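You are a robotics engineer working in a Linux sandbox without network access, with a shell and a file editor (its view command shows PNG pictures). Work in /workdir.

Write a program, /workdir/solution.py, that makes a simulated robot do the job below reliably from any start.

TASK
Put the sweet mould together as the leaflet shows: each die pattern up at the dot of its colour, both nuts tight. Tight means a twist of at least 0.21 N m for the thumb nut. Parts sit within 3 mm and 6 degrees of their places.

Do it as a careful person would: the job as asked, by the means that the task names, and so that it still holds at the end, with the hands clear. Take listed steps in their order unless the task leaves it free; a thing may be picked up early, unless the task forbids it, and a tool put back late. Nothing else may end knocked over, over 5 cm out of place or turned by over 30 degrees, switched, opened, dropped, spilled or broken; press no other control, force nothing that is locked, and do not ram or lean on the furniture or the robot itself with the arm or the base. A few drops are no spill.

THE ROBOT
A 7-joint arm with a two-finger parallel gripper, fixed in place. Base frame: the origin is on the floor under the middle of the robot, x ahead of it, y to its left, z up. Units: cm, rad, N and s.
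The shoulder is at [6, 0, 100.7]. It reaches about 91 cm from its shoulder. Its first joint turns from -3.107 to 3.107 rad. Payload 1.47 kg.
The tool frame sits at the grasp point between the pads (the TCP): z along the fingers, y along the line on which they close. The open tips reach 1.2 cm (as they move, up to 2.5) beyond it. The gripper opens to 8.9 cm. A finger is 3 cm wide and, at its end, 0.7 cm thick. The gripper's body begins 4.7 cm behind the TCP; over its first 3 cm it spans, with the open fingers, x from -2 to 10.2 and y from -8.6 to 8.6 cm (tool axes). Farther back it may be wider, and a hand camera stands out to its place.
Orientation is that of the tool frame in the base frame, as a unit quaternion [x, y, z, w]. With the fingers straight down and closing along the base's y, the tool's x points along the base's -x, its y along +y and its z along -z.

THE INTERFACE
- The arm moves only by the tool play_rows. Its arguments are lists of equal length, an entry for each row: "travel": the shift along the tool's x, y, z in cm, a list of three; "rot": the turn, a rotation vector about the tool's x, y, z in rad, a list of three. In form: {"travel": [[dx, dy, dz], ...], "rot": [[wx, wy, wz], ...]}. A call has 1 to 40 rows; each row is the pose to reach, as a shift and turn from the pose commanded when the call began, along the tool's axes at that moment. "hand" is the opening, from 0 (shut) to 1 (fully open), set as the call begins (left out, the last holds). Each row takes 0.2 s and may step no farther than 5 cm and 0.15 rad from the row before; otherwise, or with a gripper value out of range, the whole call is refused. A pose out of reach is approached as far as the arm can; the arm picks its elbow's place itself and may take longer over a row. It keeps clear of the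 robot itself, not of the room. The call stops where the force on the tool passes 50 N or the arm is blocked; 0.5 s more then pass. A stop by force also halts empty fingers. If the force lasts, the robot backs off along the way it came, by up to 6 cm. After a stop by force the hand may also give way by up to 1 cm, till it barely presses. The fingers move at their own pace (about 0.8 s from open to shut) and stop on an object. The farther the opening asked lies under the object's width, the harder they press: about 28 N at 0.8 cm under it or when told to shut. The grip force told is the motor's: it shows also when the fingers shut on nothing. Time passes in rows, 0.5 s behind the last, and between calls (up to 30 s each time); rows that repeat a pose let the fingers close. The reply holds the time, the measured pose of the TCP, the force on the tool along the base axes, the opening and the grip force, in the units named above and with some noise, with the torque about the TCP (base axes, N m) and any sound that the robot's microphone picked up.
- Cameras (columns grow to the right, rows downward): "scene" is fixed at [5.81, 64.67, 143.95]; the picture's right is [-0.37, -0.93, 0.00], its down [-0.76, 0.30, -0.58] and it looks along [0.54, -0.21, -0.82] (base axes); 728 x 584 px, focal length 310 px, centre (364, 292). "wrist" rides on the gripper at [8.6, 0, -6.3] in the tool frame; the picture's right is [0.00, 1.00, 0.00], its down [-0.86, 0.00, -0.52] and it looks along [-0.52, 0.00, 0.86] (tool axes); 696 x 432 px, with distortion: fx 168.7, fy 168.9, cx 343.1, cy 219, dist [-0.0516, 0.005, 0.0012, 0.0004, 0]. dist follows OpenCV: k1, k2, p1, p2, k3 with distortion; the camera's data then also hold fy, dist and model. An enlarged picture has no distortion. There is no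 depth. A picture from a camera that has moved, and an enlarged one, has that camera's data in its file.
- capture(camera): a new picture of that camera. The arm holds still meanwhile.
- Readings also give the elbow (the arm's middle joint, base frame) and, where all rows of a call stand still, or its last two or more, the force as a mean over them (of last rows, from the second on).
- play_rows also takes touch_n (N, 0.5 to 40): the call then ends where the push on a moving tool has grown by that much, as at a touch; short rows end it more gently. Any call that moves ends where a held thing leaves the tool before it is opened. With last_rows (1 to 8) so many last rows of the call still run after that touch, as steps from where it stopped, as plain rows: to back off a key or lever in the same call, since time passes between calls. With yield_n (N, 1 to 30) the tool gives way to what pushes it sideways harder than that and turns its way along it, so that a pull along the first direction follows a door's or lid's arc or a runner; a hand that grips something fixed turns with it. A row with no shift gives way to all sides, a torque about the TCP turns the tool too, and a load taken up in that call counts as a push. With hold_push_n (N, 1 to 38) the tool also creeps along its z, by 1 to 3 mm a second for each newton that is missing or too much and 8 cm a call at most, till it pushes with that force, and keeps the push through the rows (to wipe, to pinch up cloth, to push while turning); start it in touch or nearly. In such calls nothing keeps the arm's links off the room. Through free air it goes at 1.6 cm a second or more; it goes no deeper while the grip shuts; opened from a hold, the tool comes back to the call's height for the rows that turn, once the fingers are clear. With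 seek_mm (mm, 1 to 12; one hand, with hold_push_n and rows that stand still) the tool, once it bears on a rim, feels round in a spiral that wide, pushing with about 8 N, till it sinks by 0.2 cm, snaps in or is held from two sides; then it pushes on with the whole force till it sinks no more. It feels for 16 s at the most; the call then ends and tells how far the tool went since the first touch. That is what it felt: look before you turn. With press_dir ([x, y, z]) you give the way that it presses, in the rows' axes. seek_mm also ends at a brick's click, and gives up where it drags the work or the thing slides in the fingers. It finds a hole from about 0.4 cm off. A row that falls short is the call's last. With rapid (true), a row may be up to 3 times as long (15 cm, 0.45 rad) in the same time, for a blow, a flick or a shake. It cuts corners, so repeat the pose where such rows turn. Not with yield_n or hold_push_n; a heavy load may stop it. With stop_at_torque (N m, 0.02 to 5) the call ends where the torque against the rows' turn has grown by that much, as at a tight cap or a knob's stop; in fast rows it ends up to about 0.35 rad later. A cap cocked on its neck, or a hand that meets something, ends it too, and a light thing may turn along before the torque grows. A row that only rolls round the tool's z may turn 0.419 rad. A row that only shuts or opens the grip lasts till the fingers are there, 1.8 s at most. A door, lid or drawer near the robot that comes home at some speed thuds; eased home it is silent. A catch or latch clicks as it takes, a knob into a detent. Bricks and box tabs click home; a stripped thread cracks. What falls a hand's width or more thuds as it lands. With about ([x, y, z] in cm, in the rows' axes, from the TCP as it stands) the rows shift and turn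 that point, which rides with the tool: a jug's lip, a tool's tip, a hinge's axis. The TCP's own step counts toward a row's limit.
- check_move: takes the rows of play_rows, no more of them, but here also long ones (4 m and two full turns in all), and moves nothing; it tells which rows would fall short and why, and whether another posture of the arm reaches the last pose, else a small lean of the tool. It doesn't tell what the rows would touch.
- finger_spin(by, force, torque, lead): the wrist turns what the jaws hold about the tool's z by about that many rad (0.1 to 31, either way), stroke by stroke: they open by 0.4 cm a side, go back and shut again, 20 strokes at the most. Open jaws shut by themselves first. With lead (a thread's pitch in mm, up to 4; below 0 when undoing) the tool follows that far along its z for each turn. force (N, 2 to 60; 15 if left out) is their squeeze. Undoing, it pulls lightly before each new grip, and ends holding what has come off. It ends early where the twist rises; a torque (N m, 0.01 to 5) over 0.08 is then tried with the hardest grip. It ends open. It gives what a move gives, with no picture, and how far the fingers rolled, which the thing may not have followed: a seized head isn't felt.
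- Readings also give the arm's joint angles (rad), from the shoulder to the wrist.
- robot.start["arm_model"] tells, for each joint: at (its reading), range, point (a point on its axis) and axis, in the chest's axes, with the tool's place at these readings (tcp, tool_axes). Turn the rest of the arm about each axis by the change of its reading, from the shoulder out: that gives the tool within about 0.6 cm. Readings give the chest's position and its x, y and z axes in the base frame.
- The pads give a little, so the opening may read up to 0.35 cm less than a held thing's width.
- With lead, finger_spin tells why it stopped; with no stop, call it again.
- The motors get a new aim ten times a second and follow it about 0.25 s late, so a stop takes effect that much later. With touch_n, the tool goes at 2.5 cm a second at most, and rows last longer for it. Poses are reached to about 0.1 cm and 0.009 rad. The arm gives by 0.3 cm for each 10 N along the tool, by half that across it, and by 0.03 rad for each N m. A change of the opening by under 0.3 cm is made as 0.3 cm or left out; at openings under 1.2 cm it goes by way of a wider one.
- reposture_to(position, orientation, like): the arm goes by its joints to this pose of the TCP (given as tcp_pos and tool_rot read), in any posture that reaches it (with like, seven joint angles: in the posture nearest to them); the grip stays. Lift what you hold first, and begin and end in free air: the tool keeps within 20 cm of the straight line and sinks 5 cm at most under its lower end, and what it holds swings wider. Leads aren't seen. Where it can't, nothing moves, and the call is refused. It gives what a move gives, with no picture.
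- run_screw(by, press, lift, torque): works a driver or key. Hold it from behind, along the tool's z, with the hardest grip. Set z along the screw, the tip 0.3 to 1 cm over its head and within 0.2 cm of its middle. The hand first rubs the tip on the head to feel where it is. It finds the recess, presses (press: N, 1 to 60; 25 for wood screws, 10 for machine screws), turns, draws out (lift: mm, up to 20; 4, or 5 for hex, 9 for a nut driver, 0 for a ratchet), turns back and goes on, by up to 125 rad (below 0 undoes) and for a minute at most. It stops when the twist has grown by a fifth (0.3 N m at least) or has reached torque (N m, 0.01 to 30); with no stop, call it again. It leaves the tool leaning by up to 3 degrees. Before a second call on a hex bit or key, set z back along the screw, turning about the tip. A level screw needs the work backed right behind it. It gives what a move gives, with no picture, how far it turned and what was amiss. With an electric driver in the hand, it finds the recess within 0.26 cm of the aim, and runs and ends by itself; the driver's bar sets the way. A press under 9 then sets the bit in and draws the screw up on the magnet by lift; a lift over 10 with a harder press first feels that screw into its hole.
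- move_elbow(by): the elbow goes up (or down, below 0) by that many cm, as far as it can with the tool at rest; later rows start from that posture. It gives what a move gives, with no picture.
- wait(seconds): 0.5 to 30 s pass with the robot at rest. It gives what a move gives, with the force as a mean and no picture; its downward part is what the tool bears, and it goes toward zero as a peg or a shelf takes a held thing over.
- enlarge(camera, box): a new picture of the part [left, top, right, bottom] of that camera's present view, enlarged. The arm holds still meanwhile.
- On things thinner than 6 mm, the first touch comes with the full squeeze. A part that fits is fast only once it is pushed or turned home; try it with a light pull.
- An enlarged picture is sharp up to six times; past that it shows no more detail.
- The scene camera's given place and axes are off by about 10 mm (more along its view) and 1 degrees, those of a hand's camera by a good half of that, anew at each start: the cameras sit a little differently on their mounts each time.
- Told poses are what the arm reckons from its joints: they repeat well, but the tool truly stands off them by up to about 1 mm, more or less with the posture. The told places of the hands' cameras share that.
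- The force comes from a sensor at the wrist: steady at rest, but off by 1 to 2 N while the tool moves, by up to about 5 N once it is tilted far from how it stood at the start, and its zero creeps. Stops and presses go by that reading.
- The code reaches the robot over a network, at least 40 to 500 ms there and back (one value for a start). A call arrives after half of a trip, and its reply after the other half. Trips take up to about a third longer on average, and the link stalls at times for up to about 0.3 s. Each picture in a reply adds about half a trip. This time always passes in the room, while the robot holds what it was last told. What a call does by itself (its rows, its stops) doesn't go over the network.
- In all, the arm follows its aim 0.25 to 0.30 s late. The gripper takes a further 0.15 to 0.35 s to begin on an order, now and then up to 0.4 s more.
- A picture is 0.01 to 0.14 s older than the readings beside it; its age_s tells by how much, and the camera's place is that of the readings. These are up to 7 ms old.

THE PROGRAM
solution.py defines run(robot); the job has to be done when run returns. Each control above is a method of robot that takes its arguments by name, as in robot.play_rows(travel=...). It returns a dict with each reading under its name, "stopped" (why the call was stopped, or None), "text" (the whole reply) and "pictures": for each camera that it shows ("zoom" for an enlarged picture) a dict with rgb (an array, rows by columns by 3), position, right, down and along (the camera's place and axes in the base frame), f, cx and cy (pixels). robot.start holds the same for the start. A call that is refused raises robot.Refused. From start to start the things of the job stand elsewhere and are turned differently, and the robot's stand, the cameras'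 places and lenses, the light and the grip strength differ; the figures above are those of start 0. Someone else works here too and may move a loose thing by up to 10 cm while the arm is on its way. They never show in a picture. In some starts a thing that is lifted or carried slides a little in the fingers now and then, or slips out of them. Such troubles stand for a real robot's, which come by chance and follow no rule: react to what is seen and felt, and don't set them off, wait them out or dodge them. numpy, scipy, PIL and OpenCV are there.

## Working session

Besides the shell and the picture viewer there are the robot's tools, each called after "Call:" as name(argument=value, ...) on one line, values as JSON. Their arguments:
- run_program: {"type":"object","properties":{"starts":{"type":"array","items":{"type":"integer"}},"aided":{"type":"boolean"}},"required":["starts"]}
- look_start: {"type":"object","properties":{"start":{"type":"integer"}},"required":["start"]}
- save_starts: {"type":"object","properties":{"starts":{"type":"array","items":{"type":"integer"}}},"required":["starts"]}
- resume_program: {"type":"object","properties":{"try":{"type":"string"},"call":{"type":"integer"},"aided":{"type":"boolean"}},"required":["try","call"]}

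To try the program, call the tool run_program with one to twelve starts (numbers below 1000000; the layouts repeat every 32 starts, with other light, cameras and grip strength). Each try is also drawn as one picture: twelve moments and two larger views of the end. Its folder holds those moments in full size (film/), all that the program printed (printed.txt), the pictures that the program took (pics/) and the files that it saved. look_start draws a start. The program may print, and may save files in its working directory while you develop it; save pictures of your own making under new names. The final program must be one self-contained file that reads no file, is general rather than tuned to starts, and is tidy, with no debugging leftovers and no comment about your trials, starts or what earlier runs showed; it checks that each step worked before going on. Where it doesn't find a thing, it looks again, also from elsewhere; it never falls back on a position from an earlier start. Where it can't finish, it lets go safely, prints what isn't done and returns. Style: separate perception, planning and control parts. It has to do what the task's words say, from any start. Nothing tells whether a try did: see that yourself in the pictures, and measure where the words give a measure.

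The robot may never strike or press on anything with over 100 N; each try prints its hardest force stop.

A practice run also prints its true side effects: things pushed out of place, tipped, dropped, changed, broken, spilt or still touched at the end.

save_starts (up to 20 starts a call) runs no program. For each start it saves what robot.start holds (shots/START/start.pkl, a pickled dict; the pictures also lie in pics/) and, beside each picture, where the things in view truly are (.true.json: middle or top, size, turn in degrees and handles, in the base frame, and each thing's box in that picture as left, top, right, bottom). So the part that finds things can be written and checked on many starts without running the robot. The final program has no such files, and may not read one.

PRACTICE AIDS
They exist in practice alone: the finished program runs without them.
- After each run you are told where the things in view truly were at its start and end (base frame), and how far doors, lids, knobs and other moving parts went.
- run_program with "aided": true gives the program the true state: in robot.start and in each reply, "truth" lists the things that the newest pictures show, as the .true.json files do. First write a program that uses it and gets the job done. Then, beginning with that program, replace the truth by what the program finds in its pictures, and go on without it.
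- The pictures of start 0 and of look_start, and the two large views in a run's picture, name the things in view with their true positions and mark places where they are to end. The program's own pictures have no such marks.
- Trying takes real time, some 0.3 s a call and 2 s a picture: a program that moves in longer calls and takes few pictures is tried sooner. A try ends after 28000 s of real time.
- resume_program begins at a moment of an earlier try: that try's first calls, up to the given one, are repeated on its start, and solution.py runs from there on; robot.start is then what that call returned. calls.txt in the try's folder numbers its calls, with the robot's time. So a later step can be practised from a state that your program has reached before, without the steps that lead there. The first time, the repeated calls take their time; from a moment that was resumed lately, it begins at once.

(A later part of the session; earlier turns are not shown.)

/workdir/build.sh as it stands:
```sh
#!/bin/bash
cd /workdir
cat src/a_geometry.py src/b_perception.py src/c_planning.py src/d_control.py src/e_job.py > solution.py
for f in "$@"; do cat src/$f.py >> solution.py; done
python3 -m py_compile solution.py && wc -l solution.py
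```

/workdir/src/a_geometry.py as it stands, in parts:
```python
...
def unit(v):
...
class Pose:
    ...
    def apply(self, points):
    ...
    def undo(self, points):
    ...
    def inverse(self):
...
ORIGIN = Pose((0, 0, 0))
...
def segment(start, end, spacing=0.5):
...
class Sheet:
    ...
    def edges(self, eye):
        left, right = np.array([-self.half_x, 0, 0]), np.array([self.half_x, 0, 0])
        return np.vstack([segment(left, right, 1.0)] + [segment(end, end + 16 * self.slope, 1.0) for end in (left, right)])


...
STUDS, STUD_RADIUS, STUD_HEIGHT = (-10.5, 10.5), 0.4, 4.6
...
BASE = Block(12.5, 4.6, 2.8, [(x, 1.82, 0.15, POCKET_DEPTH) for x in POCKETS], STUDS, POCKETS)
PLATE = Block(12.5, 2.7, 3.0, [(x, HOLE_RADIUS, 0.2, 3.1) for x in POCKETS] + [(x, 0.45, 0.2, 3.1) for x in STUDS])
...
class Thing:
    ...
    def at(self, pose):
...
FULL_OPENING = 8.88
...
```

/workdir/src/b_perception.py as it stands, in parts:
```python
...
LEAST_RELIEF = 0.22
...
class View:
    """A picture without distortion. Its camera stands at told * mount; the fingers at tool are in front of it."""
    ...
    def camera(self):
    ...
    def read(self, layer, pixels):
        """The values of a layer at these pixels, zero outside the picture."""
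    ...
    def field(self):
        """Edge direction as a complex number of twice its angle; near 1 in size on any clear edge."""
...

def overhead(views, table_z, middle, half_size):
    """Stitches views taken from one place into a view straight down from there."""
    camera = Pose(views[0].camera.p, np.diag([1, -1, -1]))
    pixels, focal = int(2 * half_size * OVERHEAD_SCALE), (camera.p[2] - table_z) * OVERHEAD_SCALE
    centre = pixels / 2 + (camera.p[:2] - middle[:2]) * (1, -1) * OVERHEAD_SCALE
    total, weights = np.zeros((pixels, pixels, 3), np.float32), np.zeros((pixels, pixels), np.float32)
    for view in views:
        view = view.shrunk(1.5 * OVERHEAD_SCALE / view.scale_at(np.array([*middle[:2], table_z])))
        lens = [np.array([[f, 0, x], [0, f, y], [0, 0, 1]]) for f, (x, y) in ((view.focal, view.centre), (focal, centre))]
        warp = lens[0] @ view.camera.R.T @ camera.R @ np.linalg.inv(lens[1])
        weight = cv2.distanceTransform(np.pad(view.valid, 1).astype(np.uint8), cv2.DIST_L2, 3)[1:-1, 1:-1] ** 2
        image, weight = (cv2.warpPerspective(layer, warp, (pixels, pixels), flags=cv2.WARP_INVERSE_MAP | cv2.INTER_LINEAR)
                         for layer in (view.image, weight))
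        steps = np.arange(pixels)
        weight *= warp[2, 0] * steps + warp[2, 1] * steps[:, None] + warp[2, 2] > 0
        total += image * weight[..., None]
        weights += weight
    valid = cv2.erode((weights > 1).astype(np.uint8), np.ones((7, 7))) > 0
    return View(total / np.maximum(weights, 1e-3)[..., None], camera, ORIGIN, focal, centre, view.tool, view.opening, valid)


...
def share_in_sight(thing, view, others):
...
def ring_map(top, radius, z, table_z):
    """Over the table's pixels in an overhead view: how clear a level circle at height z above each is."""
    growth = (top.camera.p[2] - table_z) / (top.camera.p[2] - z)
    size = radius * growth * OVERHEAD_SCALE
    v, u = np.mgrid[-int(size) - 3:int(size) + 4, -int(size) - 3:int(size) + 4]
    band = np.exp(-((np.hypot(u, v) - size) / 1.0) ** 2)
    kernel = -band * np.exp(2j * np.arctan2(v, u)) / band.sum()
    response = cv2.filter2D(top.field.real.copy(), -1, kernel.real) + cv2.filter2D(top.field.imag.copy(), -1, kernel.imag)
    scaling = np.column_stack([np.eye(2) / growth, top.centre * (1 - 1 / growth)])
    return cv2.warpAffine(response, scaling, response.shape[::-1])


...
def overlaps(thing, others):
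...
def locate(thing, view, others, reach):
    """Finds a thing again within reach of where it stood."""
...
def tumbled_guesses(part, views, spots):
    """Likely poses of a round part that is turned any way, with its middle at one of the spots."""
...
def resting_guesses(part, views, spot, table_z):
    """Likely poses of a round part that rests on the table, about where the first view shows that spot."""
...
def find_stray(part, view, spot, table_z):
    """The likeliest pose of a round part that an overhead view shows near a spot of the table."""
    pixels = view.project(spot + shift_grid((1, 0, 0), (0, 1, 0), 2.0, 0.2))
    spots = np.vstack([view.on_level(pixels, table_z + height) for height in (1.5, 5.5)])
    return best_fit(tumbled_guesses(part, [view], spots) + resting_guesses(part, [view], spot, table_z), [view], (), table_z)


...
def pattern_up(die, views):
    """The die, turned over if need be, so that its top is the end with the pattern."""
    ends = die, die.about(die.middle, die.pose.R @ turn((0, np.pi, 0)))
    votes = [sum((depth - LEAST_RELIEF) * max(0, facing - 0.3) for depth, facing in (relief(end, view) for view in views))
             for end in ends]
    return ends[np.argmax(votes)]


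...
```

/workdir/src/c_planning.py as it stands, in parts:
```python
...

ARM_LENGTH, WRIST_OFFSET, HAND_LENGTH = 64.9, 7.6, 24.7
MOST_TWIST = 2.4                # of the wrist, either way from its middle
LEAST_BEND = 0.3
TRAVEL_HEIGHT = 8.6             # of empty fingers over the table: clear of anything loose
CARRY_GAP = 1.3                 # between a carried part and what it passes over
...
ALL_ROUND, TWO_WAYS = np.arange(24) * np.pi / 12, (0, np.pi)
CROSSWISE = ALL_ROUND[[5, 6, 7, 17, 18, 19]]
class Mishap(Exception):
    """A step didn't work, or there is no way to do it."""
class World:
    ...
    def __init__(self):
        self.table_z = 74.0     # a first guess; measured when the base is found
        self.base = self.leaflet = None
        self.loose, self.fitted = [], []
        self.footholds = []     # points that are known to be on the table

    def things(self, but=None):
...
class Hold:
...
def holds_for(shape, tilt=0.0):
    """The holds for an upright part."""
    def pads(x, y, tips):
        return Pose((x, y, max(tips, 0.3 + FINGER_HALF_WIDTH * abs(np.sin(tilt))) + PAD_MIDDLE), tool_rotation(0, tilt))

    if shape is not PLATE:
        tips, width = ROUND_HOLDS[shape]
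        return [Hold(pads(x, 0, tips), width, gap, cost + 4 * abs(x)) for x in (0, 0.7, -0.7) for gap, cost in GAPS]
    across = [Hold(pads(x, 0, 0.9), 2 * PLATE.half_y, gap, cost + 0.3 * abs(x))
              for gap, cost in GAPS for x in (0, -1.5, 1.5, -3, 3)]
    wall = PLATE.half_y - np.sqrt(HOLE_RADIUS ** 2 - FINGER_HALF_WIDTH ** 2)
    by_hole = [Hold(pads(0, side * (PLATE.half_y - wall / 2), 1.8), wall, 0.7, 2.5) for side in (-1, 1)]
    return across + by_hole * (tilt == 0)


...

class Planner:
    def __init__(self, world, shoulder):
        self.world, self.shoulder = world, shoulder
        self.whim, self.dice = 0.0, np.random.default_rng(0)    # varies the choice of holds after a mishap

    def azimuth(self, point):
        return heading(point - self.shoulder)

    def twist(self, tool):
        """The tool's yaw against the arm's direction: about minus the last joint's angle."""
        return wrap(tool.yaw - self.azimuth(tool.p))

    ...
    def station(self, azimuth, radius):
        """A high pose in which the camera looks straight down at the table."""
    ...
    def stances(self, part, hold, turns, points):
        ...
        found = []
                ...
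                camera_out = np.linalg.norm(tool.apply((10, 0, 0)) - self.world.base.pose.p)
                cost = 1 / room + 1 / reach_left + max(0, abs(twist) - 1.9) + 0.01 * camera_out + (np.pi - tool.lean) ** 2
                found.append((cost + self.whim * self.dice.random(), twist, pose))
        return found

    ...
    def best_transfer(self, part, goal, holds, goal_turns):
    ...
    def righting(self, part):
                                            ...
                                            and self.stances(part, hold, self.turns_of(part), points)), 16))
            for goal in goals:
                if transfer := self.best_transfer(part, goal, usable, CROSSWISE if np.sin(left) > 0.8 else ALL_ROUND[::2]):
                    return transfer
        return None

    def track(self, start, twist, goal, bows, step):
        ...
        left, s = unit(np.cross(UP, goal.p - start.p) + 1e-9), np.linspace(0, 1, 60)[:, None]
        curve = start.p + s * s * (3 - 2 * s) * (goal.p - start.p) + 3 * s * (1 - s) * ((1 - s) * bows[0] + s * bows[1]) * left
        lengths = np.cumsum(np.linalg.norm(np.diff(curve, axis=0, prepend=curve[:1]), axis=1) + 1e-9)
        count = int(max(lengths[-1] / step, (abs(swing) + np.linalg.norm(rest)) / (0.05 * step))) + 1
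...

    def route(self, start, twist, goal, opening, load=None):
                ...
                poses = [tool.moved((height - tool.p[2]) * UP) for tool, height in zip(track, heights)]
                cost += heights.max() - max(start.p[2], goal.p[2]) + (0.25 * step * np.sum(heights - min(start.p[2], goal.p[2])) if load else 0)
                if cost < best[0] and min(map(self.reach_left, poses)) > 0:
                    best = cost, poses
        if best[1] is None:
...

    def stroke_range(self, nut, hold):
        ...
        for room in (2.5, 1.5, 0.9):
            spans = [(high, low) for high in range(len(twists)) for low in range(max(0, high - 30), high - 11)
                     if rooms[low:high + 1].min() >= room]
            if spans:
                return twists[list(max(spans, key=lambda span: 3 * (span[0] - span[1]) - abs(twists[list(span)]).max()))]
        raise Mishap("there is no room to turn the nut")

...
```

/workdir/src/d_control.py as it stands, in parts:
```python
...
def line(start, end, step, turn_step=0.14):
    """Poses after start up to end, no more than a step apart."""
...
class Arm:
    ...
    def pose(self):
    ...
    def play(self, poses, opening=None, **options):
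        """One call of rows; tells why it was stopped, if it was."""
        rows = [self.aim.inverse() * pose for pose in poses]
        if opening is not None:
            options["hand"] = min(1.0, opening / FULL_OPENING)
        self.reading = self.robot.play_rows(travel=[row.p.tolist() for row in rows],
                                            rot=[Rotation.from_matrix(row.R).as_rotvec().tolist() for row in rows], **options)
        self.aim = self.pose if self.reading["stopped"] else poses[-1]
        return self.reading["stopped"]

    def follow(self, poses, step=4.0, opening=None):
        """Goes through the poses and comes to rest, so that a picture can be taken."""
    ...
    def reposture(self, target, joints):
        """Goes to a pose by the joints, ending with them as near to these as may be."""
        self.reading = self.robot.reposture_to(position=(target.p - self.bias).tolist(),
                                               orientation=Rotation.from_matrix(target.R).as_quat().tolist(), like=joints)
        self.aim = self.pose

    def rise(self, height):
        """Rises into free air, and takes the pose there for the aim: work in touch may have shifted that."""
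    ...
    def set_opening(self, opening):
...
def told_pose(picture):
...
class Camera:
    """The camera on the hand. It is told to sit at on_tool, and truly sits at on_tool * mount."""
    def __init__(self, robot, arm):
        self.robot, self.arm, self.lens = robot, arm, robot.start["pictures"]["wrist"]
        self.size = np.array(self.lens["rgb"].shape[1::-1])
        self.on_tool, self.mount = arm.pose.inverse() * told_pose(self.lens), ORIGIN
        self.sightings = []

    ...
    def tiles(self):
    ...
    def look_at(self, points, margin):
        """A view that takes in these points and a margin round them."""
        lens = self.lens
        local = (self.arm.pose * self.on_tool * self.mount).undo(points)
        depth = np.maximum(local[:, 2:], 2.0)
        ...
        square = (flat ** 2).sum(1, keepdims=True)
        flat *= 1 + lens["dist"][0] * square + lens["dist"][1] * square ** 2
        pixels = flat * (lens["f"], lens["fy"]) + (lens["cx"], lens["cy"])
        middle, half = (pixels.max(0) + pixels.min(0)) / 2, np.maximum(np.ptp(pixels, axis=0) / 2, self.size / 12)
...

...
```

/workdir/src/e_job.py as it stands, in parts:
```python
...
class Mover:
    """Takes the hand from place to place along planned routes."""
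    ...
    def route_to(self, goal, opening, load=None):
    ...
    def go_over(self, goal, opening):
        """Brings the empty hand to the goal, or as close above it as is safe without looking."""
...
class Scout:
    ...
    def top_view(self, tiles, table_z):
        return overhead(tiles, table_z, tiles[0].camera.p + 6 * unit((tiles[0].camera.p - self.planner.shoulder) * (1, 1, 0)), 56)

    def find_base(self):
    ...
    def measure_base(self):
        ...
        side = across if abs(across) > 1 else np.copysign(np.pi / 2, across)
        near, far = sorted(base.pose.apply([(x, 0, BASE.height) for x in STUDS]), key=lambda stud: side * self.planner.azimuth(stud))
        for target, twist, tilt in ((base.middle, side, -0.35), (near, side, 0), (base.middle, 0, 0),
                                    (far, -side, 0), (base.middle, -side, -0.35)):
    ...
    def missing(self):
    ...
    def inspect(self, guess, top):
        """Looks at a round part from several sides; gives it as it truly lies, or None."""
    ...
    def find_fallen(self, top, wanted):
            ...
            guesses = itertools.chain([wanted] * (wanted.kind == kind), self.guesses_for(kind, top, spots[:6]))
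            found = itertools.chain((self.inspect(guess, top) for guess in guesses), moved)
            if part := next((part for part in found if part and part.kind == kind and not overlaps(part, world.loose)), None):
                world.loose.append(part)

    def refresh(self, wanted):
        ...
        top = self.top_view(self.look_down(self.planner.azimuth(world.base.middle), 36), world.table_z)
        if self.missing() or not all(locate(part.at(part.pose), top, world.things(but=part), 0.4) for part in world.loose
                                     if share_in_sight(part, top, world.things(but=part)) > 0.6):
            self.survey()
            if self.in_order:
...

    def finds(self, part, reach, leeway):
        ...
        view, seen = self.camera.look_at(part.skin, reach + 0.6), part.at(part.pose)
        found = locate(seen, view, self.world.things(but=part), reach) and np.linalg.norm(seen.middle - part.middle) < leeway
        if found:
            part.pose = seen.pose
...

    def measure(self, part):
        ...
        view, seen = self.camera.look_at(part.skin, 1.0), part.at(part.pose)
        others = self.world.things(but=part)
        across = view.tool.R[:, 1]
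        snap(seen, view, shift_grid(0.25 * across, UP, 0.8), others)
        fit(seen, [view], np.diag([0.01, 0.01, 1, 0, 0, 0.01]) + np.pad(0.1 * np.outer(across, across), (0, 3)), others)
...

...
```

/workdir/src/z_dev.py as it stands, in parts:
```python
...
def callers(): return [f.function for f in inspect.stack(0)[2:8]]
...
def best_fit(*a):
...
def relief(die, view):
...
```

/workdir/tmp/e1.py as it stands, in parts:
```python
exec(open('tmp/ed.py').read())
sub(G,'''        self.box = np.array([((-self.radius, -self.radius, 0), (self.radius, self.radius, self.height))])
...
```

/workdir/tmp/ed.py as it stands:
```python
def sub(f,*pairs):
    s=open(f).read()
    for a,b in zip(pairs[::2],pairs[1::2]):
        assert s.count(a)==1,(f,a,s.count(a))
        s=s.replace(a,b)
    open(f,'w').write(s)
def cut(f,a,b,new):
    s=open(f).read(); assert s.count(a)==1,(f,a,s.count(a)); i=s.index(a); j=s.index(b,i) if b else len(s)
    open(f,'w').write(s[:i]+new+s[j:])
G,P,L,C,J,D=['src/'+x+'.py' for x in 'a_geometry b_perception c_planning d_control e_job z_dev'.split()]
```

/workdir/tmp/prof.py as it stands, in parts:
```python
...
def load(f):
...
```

```bash
cd /workdir; cat > src/z_plate.py <<'E'
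# ---- dev only: drops the plate on purpose ----
RNG = np.random.default_rng(int(time.time())); DROPPED = []
_carry = Mover.carry_over
class Quit(Exception): pass
def carry_over(self, goal, load):
    if load.shape is PLATE and 'seat' in callers() and not DROPPED:
        DROPPED.append(1)
        route = [self.arm.aim] + self.route_to(goal, 0, load); w = self.planner.world
        rel = self.arm.aim.inverse() * load.pose
        fine = [q for a, b in zip(route, route[1:]) for q in line(a, b, .3)]
        k = RNG.integers(len(fine) // 3, len(fine) - 1)
        self.arm.follow(fine[1:k:3] + [fine[k]], 1.6)
        log('DROP', w.base.pose.undo((self.arm.pose * rel).p), 'goal', w.base.pose.undo((goal * rel).p))
        load.pose = self.arm.pose * rel
        self.arm.play([self.arm.aim] * 3, self.arm.width + 0.6); self.arm.rise(4); self.arm.set_opening(0)
        if QUIT:
            self.go_over(self.planner.station(self.planner.azimuth(w.base.middle), 40), 0)
            DBG['cam'].look_at(w.base.skin, 12); cv2.imwrite('dropped.jpg', DBG['cam'].look_at(w.base.skin, 10).image[:, :, ::-1])
            for t in DBG['truth']:
                if 'plate' in t['name']: print('PLATE', w.base.pose.undo(np.array(t['centre'])), 'tilt', t['tilt'], 'dropped at', w.base.pose.undo(load.pose.p))
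            raise Quit
        raise Mishap('dropped on purpose')
    _carry(self, goal, load)
Mover.carry_over = carry_over
_ci = Camera.__init__
def ci(self, *a): _ci(self, *a); DBG['cam'] = self
Camera.__init__ = ci
_run2 = run
def run(robot):
    with suppress(Quit): _run2(robot)
QUIT = True
E
./build.sh z_dev z_plate
```

```text
1852 solution.py
```

Call:
run_program(starts=[96,97,98,100,101,104,107,109], aided=true)

```text
start 96: the program ran to its end; ended at 269 s after 166 calls; force stops 0; side effects: none; picture: runs/031_start96/film.png
truly, at the start (base frame, cm): pink die middle [15.1, 68.2, 75.4], turned 107.0 degrees; green die middle [19.3, 60.4, 75.4], turned 157.0 degrees; yellow die middle [27.2, 77.0, 75.4], turned 145.0 degrees; mould plate middle [50.9, 53.1, 75.5], turned -45.0 degrees; wooden pusher middle [28.9, 42.5, 76.8], turned 39.0 degrees; wooden pusher middle [46.5, 30.4, 76.8], turned 79.0 degrees; wooden pusher middle [62.0, 21.6, 76.8], turned 124.0 degrees; thumb nut middle [50.5, 36.0, 74.9], turned -123.0 degrees; thumb nut middle [54.9, 26.7, 74.9], turned 144.0 degrees
truly, at the end (base frame, cm): pink die middle [38.3, 55.3, 77.0], turned 77.0 degrees; green die middle [42.3, 51.4, 77.0], turned 127.0 degrees; yellow die middle [46.1, 47.5, 77.0], turned 115.0 degrees; mould plate middle [49.8, 54.6, 76.7], turned -45.0 degrees; wooden pusher middle [28.9, 42.5, 76.8], turned 39.0 degrees; wooden pusher middle [46.5, 30.4, 76.8], turned 79.0 degrees; wooden pusher middle [62.0, 21.6, 76.8], turned 124.0 degrees; thumb nut middle [50.5, 36.0, 74.9], turned -123.0 degrees; thumb nut middle [54.9, 26.7, 74.9], turned 144.0 degrees
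[ WARN:0@335.516] global loadsave.cpp:1063 imwrite_ Unsupported depth image for selected encoder is fallbacked to CV_8U.
PLATE [3.043 7.629 2.677] tilt 32 dropped at [2.707 3.975 8.683]

start 97: the program ran to its end; ended at 259 s after 146 calls; force stops 0; side effects: none; picture: runs/031_start97/film.png
truly, at the start (base frame, cm): pink die middle [3.6, 56.7, 75.4], turned 26.0 degrees; green die middle [17.8, 47.9, 75.4], turned 139.0 degrees; yellow die middle [19.1, 56.8, 75.4], turned -150.0 degrees; mould plate middle [29.9, 31.6, 75.5], turned -49.0 degrees; wooden pusher middle [43.0, 49.0, 76.8], turned 16.0 degrees; wooden pusher middle [60.2, 27.7, 76.8], turned 120.0 degrees; wooden pusher middle [49.8, 11.8, 76.8], turned 123.0 degrees; thumb nut middle [41.5, 19.5, 74.9], turned -1.0 degrees; thumb nut middle [55.0, 30.8, 74.9], turned 52.0 degrees
truly, at the end (base frame, cm): pink die middle [34.8, 44.7, 77.0], turned -4.0 degrees; green die middle [38.7, 40.8, 77.0], turned 108.0 degrees; yellow die middle [42.6, 36.9, 77.0], turned -180.0 degrees; mould plate middle [30.3, 32.7, 75.5], turned -40.0 degrees; wooden pusher middle [43.0, 49.0, 76.8], turned 16.0 degrees; wooden pusher middle [60.2, 27.7, 76.8], turned 120.0 degrees; wooden pusher middle [49.8, 11.8, 76.8], turned 123.0 degrees; thumb nut middle [41.5, 19.5, 74.9], turned -1.0 degrees; thumb nut middle [55.0, 30.8, 74.9], turned 52.0 degrees; mould leaflet middle [57.9, 59.8, 87.3], turned -45.0 degrees
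[ WARN:0@328.353] global loadsave.cpp:1063 imwrite_ Unsupported depth image for selected encoder is fallbacked to CV_8U.
PLATE [ -0.304 -11.613   1.459] tilt 180 dropped at [ 0.151 -1.142  8.689]

start 98: the program ran to its end; ended at 231 s after 144 calls; force stops 0; side effects: none; picture: runs/031_start98/film.png
truly, at the start (base frame, cm): pink die middle [52.0, 52.0, 75.4], turned 113.0 degrees; green die middle [50.2, 44.6, 75.4], turned -114.0 degrees; yellow die middle [63.1, 40.6, 75.4], turned -19.0 degrees; mould plate middle [46.9, 22.9, 75.5], turned -102.0 degrees; wooden pusher middle [60.2, -10.2, 76.8], turned 25.0 degrees; wooden pusher middle [60.2, 0.5, 76.8], turned -58.0 degrees; wooden pusher middle [46.6, 4.8, 76.8], turned -31.0 degrees; thumb nut middle [51.7, -6.7, 74.9], turned -15.0 degrees; thumb nut middle [52.0, -11.9, 74.9], turned 90.0 degrees
truly, at the end (base frame, cm): pink die middle [61.2, 27.0, 77.0], turned 100.0 degrees; green die middle [61.2, 21.5, 77.0], turned -144.0 degrees; yellow die middle [61.2, 16.0, 77.0], turned -33.0 degrees; mould plate middle [52.2, 22.1, 75.5], turned -93.0 degrees; wooden pusher middle [60.2, -10.2, 76.8], turned 25.0 degrees; wooden pusher middle [60.2, 0.5, 76.8], turned -58.0 degrees; wooden pusher middle [46.6, 4.8, 76.8], turned -31.0 degrees; thumb nut middle [51.7, -6.7, 74.9], turned -15.0 degrees; thumb nut middle [52.0, -11.9, 74.9], turned 90.0 degrees
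[ WARN:0@298.601] global loadsave.cpp:1063 imwrite_ Unsupported depth image for selected encoder is fallbacked to CV_8U.
PLATE [-0.64  -9.052  1.666] tilt 180 dropped at [-0.187 -1.677  8.734]

start 100: the program ran to its end; ended at 329 s after 199 calls; force stops 0; side effects: none; picture: runs/031_start100/film.png
truly, at the start (base frame, cm): pink die middle [-1.7, 67.1, 75.4], turned -95.0 degrees; green die middle [7.5, 63.7, 75.4], turned 73.0 degrees; yellow die middle [17.6, 78.7, 75.4], turned -160.0 degrees; mould plate middle [18.2, 48.9, 75.5], turned 124.0 degrees; wooden pusher middle [55.5, 31.1, 76.8], turned -172.0 degrees; wooden pusher middle [30.8, 34.0, 76.8], turned -173.0 degrees; wooden pusher middle [55.6, 41.8, 76.8], turned 158.0 degrees; thumb nut middle [41.3, 37.0, 74.9], turned -16.0 degrees; thumb nut middle [47.1, 23.9, 74.9], turned -76.0 degrees; bamboo posy middle [67.7, 7.6, 79.1], turned 10.0 degrees; offering dish middle [81.1, 11.1, 75.3], turned -54.0 degrees; wooden pedestal middle [74.7, -2.3, 76.4], turned -31.0 degrees
truly, at the end (base frame, cm): pink die middle [27.7, 58.9, 77.0], turned -125.0 degrees; green die middle [31.7, 55.0, 77.0], turned 48.0 degrees; yellow die middle [35.5, 51.0, 77.0], turned 169.0 degrees; mould plate middle [24.1, 46.9, 75.5], turned 146.0 degrees; wooden pusher middle [55.5, 31.1, 76.8], turned -172.0 degrees; wooden pusher middle [30.8, 34.0, 76.8], turned -173.0 degrees; wooden pusher middle [55.6, 41.8, 76.8], turned 158.0 degrees; thumb nut middle [41.3, 37.0, 74.9], turned -16.0 degrees; thumb nut middle [47.1, 23.9, 74.9], turned -76.0 degrees
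fitting the green die: it isn't where it was
[ WARN:0@410.065] global loadsave.cpp:1063 imwrite_ Unsupported depth image for selected encoder is fallbacked to CV_8U.
PLATE [  0.259 -10.991   1.495] tilt 180 dropped at [ 0.242 -1.953  8.719]

start 101: the program ran to its end; ended at 298 s after 172 calls; force stops 0; side effects: none; picture: runs/031_start101/film.png
truly, at the start (base frame, cm): pink die middle [7.5, 64.7, 75.4], turned -77.0 degrees; green die middle [16.8, 51.6, 75.4], turned 155.0 degrees; yellow die middle [20.3, 60.1, 75.4], turned 96.0 degrees; mould plate middle [32.5, 35.4, 75.5], turned -21.0 degrees; wooden pusher middle [40.8, 20.6, 76.8], turned 129.0 degrees; wooden pusher middle [66.9, 27.4, 76.8], turned -161.0 degrees; wooden pusher middle [54.7, 40.4, 76.8], turned 74.0 degrees; thumb nut middle [47.8, 23.2, 74.9], turned -138.0 degrees; thumb nut middle [55.2, 15.4, 74.9], turned -173.0 degrees; mould leaflet middle [56.2, 65.6, 87.3], turned -36.0 degrees
truly, at the end (base frame, cm): pink die middle [34.8, 51.8, 77.0], turned -175.0 degrees; green die middle [38.7, 47.9, 77.0], turned 125.0 degrees; yellow die middle [42.6, 44.0, 77.0], turned 63.0 degrees; mould plate middle [30.4, 40.2, 75.5], turned -45.0 degrees; wooden pusher middle [40.8, 20.6, 76.8], turned 129.0 degrees; wooden pusher middle [66.9, 27.4, 76.8], turned -161.0 degrees; wooden pusher middle [54.7, 40.4, 76.8], turned 74.0 degrees; thumb nut middle [47.8, 23.2, 74.9], turned -138.0 degrees; thumb nut middle [55.2, 15.4, 74.9], turned -173.0 degrees
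fitting the pink die: the arm was stopped: stopped in row 16: the held thing left the tool; the commanded pose is now the measured one
[ WARN:0@379.285] global loadsave.cpp:1063 imwrite_ Unsupported depth image for selected encoder is fallbacked to CV_8U.
PLATE [ -0.46  -11.131   1.484] tilt 180 dropped at [-0.61  -1.374  8.736]

start 104: the program ran to its end; ended at 269 s after 133 calls; force stops 0; side effects: none; picture: runs/031_start104/film.png
truly, at the start (base frame, cm): pink die middle [12.7, 55.5, 75.4], turned 28.0 degrees; green die middle [20.8, 47.4, 75.4], turned -45.0 degrees; yellow die middle [27.3, 67.2, 75.4], turned 42.0 degrees; mould plate middle [34.3, 38.2, 75.5], turned -43.0 degrees; wooden pusher middle [43.5, 58.1, 76.8], turned -35.0 degrees; wooden pusher middle [56.5, 23.1, 76.8], turned -7.0 degrees; wooden pusher middle [54.2, 44.6, 76.8], turned -121.0 degrees; thumb nut middle [36.9, 25.6, 74.9], turned 90.0 degrees; thumb nut middle [47.6, 27.7, 74.9], turned 31.0 degrees
truly, at the end (base frame, cm): pink die middle [34.8, 51.7, 77.0], turned -2.0 degrees; green die middle [38.7, 47.9, 77.0], turned -60.0 degrees; yellow die middle [42.6, 44.0, 77.0], turned 27.0 degrees; mould plate middle [32.0, 41.6, 75.5], turned -44.0 degrees; wooden pusher middle [43.5, 58.1, 76.8], turned -35.0 degrees; wooden pusher middle [56.5, 23.1, 76.8], turned -7.0 degrees; wooden pusher middle [54.2, 44.6, 76.8], turned -121.0 degrees; thumb nut middle [36.9, 25.6, 74.9], turned 90.0 degrees; thumb nut middle [47.6, 27.7, 74.9], turned 31.0 degrees
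[ WARN:0@322.167] global loadsave.cpp:1063 imwrite_ Unsupported depth image for selected encoder is fallbacked to CV_8U.
PLATE [-0.232 -9.319  1.495] tilt 0 dropped at [-0.33  -9.146  4.141]

start 107: the program ran to its end; ended at 295 s after 169 calls; force stops 0; side effects: none; picture: runs/031_start107/film.png
truly, at the start (base frame, cm): pink die middle [6.6, 72.3, 75.4], turned -58.0 degrees; green die middle [18.9, 65.9, 75.4], turned 46.0 degrees; yellow die middle [30.3, 56.7, 75.4], turned 40.0 degrees; mould plate middle [17.7, 38.6, 75.5], turned -66.0 degrees; wooden pusher middle [30.7, 23.4, 76.8], turned 90.0 degrees; wooden pusher middle [44.8, 12.3, 76.8], turned 62.0 degrees; wooden pusher middle [47.1, 35.5, 76.8], turned -86.0 degrees; thumb nut middle [39.6, 24.4, 74.9], turned 131.0 degrees; thumb nut middle [49.9, 22.4, 74.9], turned -167.0 degrees
truly, at the end (base frame, cm): pink die middle [27.7, 44.7, 77.0], turned -88.0 degrees; green die middle [31.6, 40.8, 77.0], turned 31.0 degrees; yellow die middle [35.5, 36.9, 77.0], turned 25.0 degrees; mould plate middle [19.8, 36.9, 76.7], turned -46.0 degrees; wooden pusher middle [30.7, 23.4, 76.8], turned 90.0 degrees; wooden pusher middle [44.8, 12.3, 76.8], turned 62.0 degrees; wooden pusher middle [47.1, 35.5, 76.8], turned -86.0 degrees; thumb nut middle [39.6, 24.4, 74.9], turned 131.0 degrees; thumb nut middle [49.9, 22.4, 74.9], turned -167.0 degrees; mould leaflet middle [46.6, 62.9, 87.3], turned -50.0 degrees
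[ WARN:0@341.516] global loadsave.cpp:1063 imwrite_ Unsupported depth image for selected encoder is fallbacked to CV_8U.
PLATE [ -5.559 -10.988   2.769] tilt 90 dropped at [-4.348 -6.21   8.61 ]

start 109: the program ran to its end; ended at 271 s after 136 calls; force stops 0; side effects: none; picture: runs/031_start109/film.png
truly, at the start (base frame, cm): pink die middle [24.6, 61.8, 75.4], turned 152.0 degrees; green die middle [17.6, 55.8, 75.4], turned 146.0 degrees; yellow die middle [34.3, 62.1, 75.4], turned -70.0 degrees; mould plate middle [33.8, 37.8, 75.5], turned -47.0 degrees; wooden pusher middle [55.0, 43.6, 76.8], turned -34.0 degrees; wooden pusher middle [49.6, 26.1, 76.8], turned -27.0 degrees; wooden pusher middle [73.8, 28.6, 76.8], turned -132.0 degrees; thumb nut middle [58.9, 36.1, 74.9], turned -19.0 degrees; thumb nut middle [54.5, 8.9, 74.9], turned 169.0 degrees
truly, at the end (base frame, cm): pink die middle [38.4, 48.3, 77.0], turned 137.0 degrees; green die middle [42.2, 44.4, 77.0], turned 116.0 degrees; yellow die middle [46.1, 40.5, 77.0], turned -85.0 degrees; mould plate middle [32.1, 35.5, 75.5], turned -47.0 degrees; wooden pusher middle [55.0, 43.6, 76.8], turned -34.0 degrees; wooden pusher middle [49.6, 26.1, 76.8], turned -27.0 degrees; wooden pusher middle [73.8, 28.6, 76.8], turned -132.0 degrees; thumb nut middle [58.9, 36.1, 74.9], turned -19.0 degrees; thumb nut middle [54.5, 8.9, 74.9], turned 169.0 degrees
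[ WARN:0@321.904] global loadsave.cpp:1063 imwrite_ Unsupported depth image for selected encoder is fallbacked to CV_8U.
PLATE [ -1.053 -13.357   1.486] tilt 180 dropped at [-0.653 -5.267  8.7  ]
```

```bash
cd /workdir; python3 - <<'E'
import cv2,numpy as np
ims=[cv2.imread('runs/031_start%d/dropped.jpg'%n) for n in (96,97,104,107)]
ims=[cv2.resize(i,(640,int(i.shape[0]*640/i.shape[1]))) for i in ims]
h=max(i.shape[0] for i in ims); ims=[np.pad(i,((0,h-i.shape[0]),(0,0),(0,0))) for i in ims]
cv2.imwrite('tmp/m.jpg',np.vstack([np.hstack(ims[:2]),np.hstack(ims[2:])]))
E
```

```text
(no output)
```

View /workdir/tmp/m.jpg

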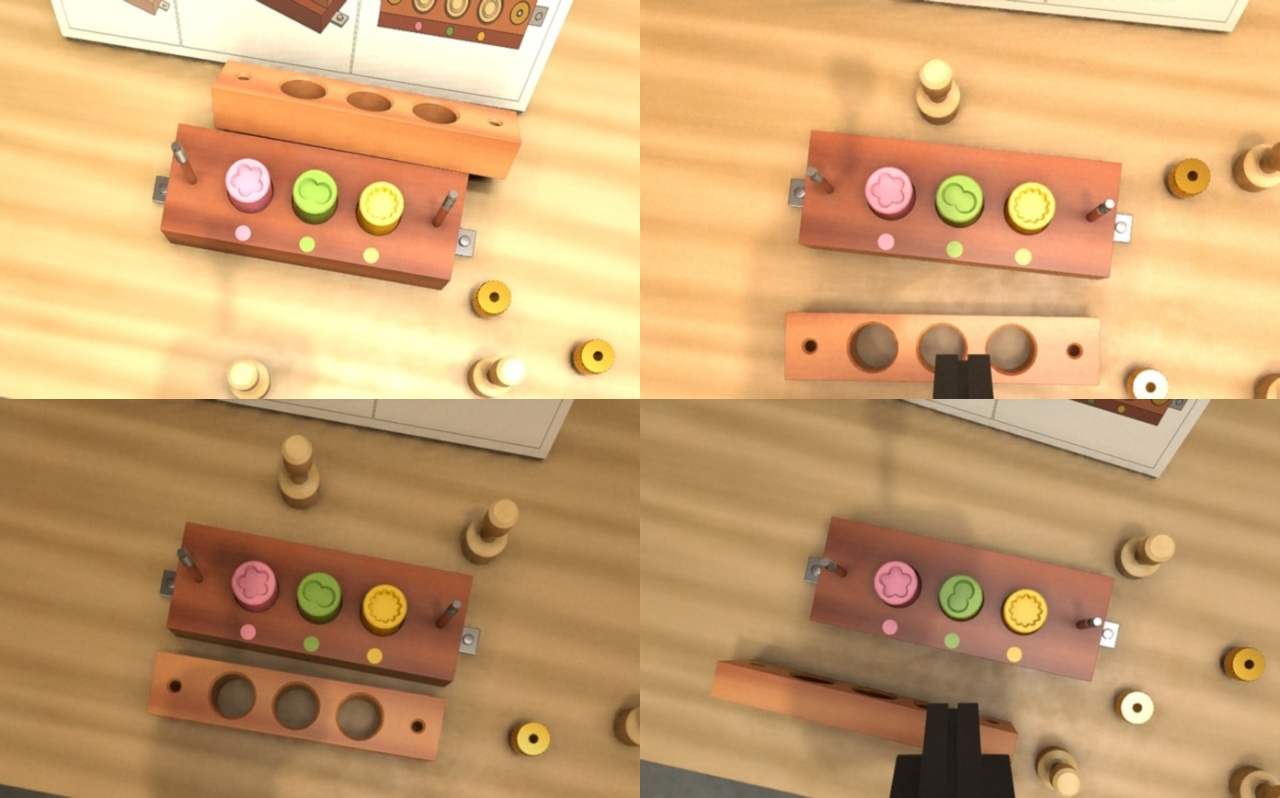

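```bash
cd /workdir; python3 - <<'E'
exec(open('tmp/ed.py').read())
sub(G,'''        return np.vstack([segment(left, right, 1.0)] + [segment(end, end + 16 * self.slope, 1.0) for end in (left, right)])
''','''        sides = [segment(end, end + 16 * self.slope, 1.0) for end in (left, right)]
        return np.vstack([segment(left, right, 1.0)] + sides)
''')
sub(P,'''        lens = [np.array([[f, 0, x], [0, f, y], [0, 0, 1]]) for f, (x, y) in ((view.focal, view.centre), (focal, centre))]
        warp = lens[0] @ view.camera.R.T @ camera.R @ np.linalg.inv(lens[1])
''','''        warp = lens(view.focal, view.centre) @ view.camera.R.T @ camera.R @ np.linalg.inv(lens(focal, centre))
''','''        image, weight = (cv2.warpPerspective(layer, warp, (pixels, pixels), flags=cv2.WARP_INVERSE_MAP | cv2.INTER_LINEAR)
''','''        image, weight = (cv2.warpPerspective(layer, warp, weights.shape, flags=cv2.WARP_INVERSE_MAP | cv2.INTER_LINEAR)
''','''    return View(total / np.maximum(weights, 1e-3)[..., None], camera, ORIGIN, focal, centre, view.tool, view.opening, valid)
''','''    image = total / np.maximum(weights, 1e-3)[..., None]
    return View(image, camera, ORIGIN, focal, centre, views[0].tool, views[0].opening, valid)
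''','''def overhead(views,''','''def lens(focal, centre):
    return np.array([[focal, 0, centre[0]], [0, focal, centre[1]], [0, 0, 1]])


def overhead(views,''',
'''    response = cv2.filter2D(top.field.real.copy(), -1, kernel.real) + cv2.filter2D(top.field.imag.copy(), -1, kernel.imag)
''','''    response = sum(cv2.filter2D(part(top.field).copy(), -1, part(kernel)) for part in (np.real, np.imag))
''','''    return best_fit(tumbled_guesses(part, [view], spots) + resting_guesses(part, [view], spot, table_z), [view], (), table_z)
''','''    guesses = tumbled_guesses(part, [view], spots) + resting_guesses(part, [view], spot, table_z)
    return best_fit(guesses, [view], (), table_z)
''','''    votes = [sum((depth - LEAST_RELIEF) * max(0, facing - 0.3) for depth, facing in (relief(end, view) for view in views))
             for end in ends]
''','''    looks = np.array([[relief(end, view) for view in views] for end in ends])
    votes = ((looks[..., 0] - LEAST_RELIEF) * np.maximum(0, looks[..., 1] - 0.3)).sum(1)
''')
sub(L,'''                cost = 1 / room + 1 / reach_left + max(0, abs(twist) - 1.9) + 0.01 * camera_out + (np.pi - tool.lean) ** 2
''','''                strain = 1 / reach_left + max(0, abs(twist) - 1.9) + (np.pi - tool.lean) ** 2
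                cost = 1 / room + strain + 0.01 * camera_out
''','''            for goal in goals:
                if transfer := self.best_transfer(part, goal, usable, CROSSWISE if np.sin(left) > 0.8 else ALL_ROUND[::2]):
''','''            turns = CROSSWISE if np.sin(left) > 0.8 else ALL_ROUND[::2]
            for goal in goals:
                if transfer := self.best_transfer(part, goal, usable, turns):
''','''        curve = start.p + s * s * (3 - 2 * s) * (goal.p - start.p) + 3 * s * (1 - s) * ((1 - s) * bows[0] + s * bows[1]) * left
''','''        aside = 3 * s * (1 - s) * ((1 - s) * bows[0] + s * bows[1])
        curve = start.p + s * s * (3 - 2 * s) * (goal.p - start.p) + aside * left
''','''                cost += heights.max() - max(start.p[2], goal.p[2]) + (0.25 * step * np.sum(heights - min(start.p[2], goal.p[2])) if load else 0)
''','''                cost += heights.max() - max(start.p[2], goal.p[2])
                cost += 0.25 * step * np.sum(heights - min(start.p[2], goal.p[2])) if load else 0
''','''            spans = [(high, low) for high in range(len(twists)) for low in range(max(0, high - 30), high - 11)
                     if rooms[low:high + 1].min() >= room]
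            if spans:
                return twists[list(max(spans, key=lambda span: 3 * (span[0] - span[1]) - abs(twists[list(span)]).max()))]
''','''            spans = [twists[[high, low]] for high in range(len(twists)) for low in range(max(0, high - 30), high - 11)
                     if rooms[low:high + 1].min() >= room]
            if spans:
                return max(spans, key=lambda span: 30 * np.ptp(span) - abs(span).max())
''','''        self.table_z = 74.0     # a first guess; measured when the base is found
''','''        self.table_z = USUAL_TABLE_HEIGHT   # measured once the base is found
''','''        self.footholds = []     # points that are known to be on the table
''','''        self.footholds = []                 # points that are known to be on the table
''','''ARM_LENGTH, WRIST''','''USUAL_TABLE_HEIGHT = 74.0
ARM_LENGTH, WRIST''','pads(x, 0, 0.9), 2 * PLATE.half_y','pads(x, 0, 0.6), 2 * PLATE.half_y',
'''LEAST_BEND = 0.3
''','''LEAST_BEND = 0.3                # between forearm and hand
''','''class Planner:
''','''class Planner:
    """Chooses viewpoints, holds and routes that keep the hand clear of what is known of the world."""

''')
sub(C,'''        if opening is not None:
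            options["hand"] = min(1.0, opening / FULL_OPENING)
        self.reading = self.robot.play_rows(travel=[row.p.tolist() for row in rows],
                                            rot=[Rotation.from_matrix(row.R).as_rotvec().tolist() for row in rows], **options)
''','''        turns = [Rotation.from_matrix(row.R).as_rotvec().tolist() for row in rows]
        if opening is not None:
            options["hand"] = min(1.0, opening / FULL_OPENING)
        self.reading = self.robot.play_rows(travel=[row.p.tolist() for row in rows], rot=turns, **options)
''','''        self.reading = self.robot.reposture_to(position=(target.p - self.bias).tolist(),
                                               orientation=Rotation.from_matrix(target.R).as_quat().tolist(), like=joints)
''','''        position, orientation = target.p - self.bias, Rotation.from_matrix(target.R).as_quat()
        self.reading = self.robot.reposture_to(position=position.tolist(), orientation=orientation.tolist(), like=joints)
''','''        lens = self.lens
''','''        data = self.data
''','''lens["dist"][0] * square + lens["dist"][1]''','''data["dist"][0] * square + data["dist"][1]''',
'''(lens["f"], lens["fy"]) + (lens["cx"], lens["cy"])''','''(data["f"], data["fy"]) + (data["cx"], data["cy"])''',
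'self.arm, self.lens = robot','self.arm, self.data = robot','self.lens["rgb"]','self.data["rgb"]','told_pose(self.lens)','told_pose(self.data)')
sub(J,'''        return overhead(tiles, table_z, tiles[0].camera.p + 6 * unit((tiles[0].camera.p - self.planner.shoulder) * (1, 1, 0)), 56)
''','''        eye = tiles[0].camera.p
        return overhead(tiles, table_z, eye + 6 * unit((eye - self.planner.shoulder) * (1, 1, 0)), 56)
''','''        near, far = sorted(base.pose.apply([(x, 0, BASE.height) for x in STUDS]), key=lambda stud: side * self.planner.azimuth(stud))
''','''        studs = base.pose.apply([(x, 0, BASE.height) for x in STUDS])
        near, far = sorted(studs, key=lambda stud: side * self.planner.azimuth(stud))
''','''            found = itertools.chain((self.inspect(guess, top) for guess in guesses), moved)
            if part := next((part for part in found if part and part.kind == kind and not overlaps(part, world.loose)), None):
                world.loose.append(part)
''','''            for part in itertools.chain((self.inspect(guess, top) for guess in guesses), moved):
                if part and part.kind == kind and not overlaps(part, world.loose):
                    world.loose.append(part)
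                    break
''','''        if self.missing() or not all(locate(part.at(part.pose), top, world.things(but=part), 0.4) for part in world.loose
                                     if share_in_sight(part, top, world.things(but=part)) > 0.6):
''','''        shown = [part for part in world.loose if share_in_sight(part, top, world.things(but=part)) > 0.6]
        if self.missing() or not all(locate(part.at(part.pose), top, world.things(but=part), 0.4) for part in shown):
''','''        found = locate(seen, view, self.world.things(but=part), reach) and np.linalg.norm(seen.middle - part.middle) < leeway
''','''        others = self.world.things(but=part)
        found = locate(seen, view, others, reach) and np.linalg.norm(seen.middle - part.middle) < leeway
''')
E
./build.sh; awk 'length>120{print FILENAME":"FNR": "length": "$0}' src/[a-e]_*.py; ./build.sh z_dev
```

```text
1699 solution.py
src/d_control.py:71: 121:         self.reading = self.robot.reposture_to(position=position.tolist(), orientation=orientation.tolist(), like=joints)
1838 solution.py
```

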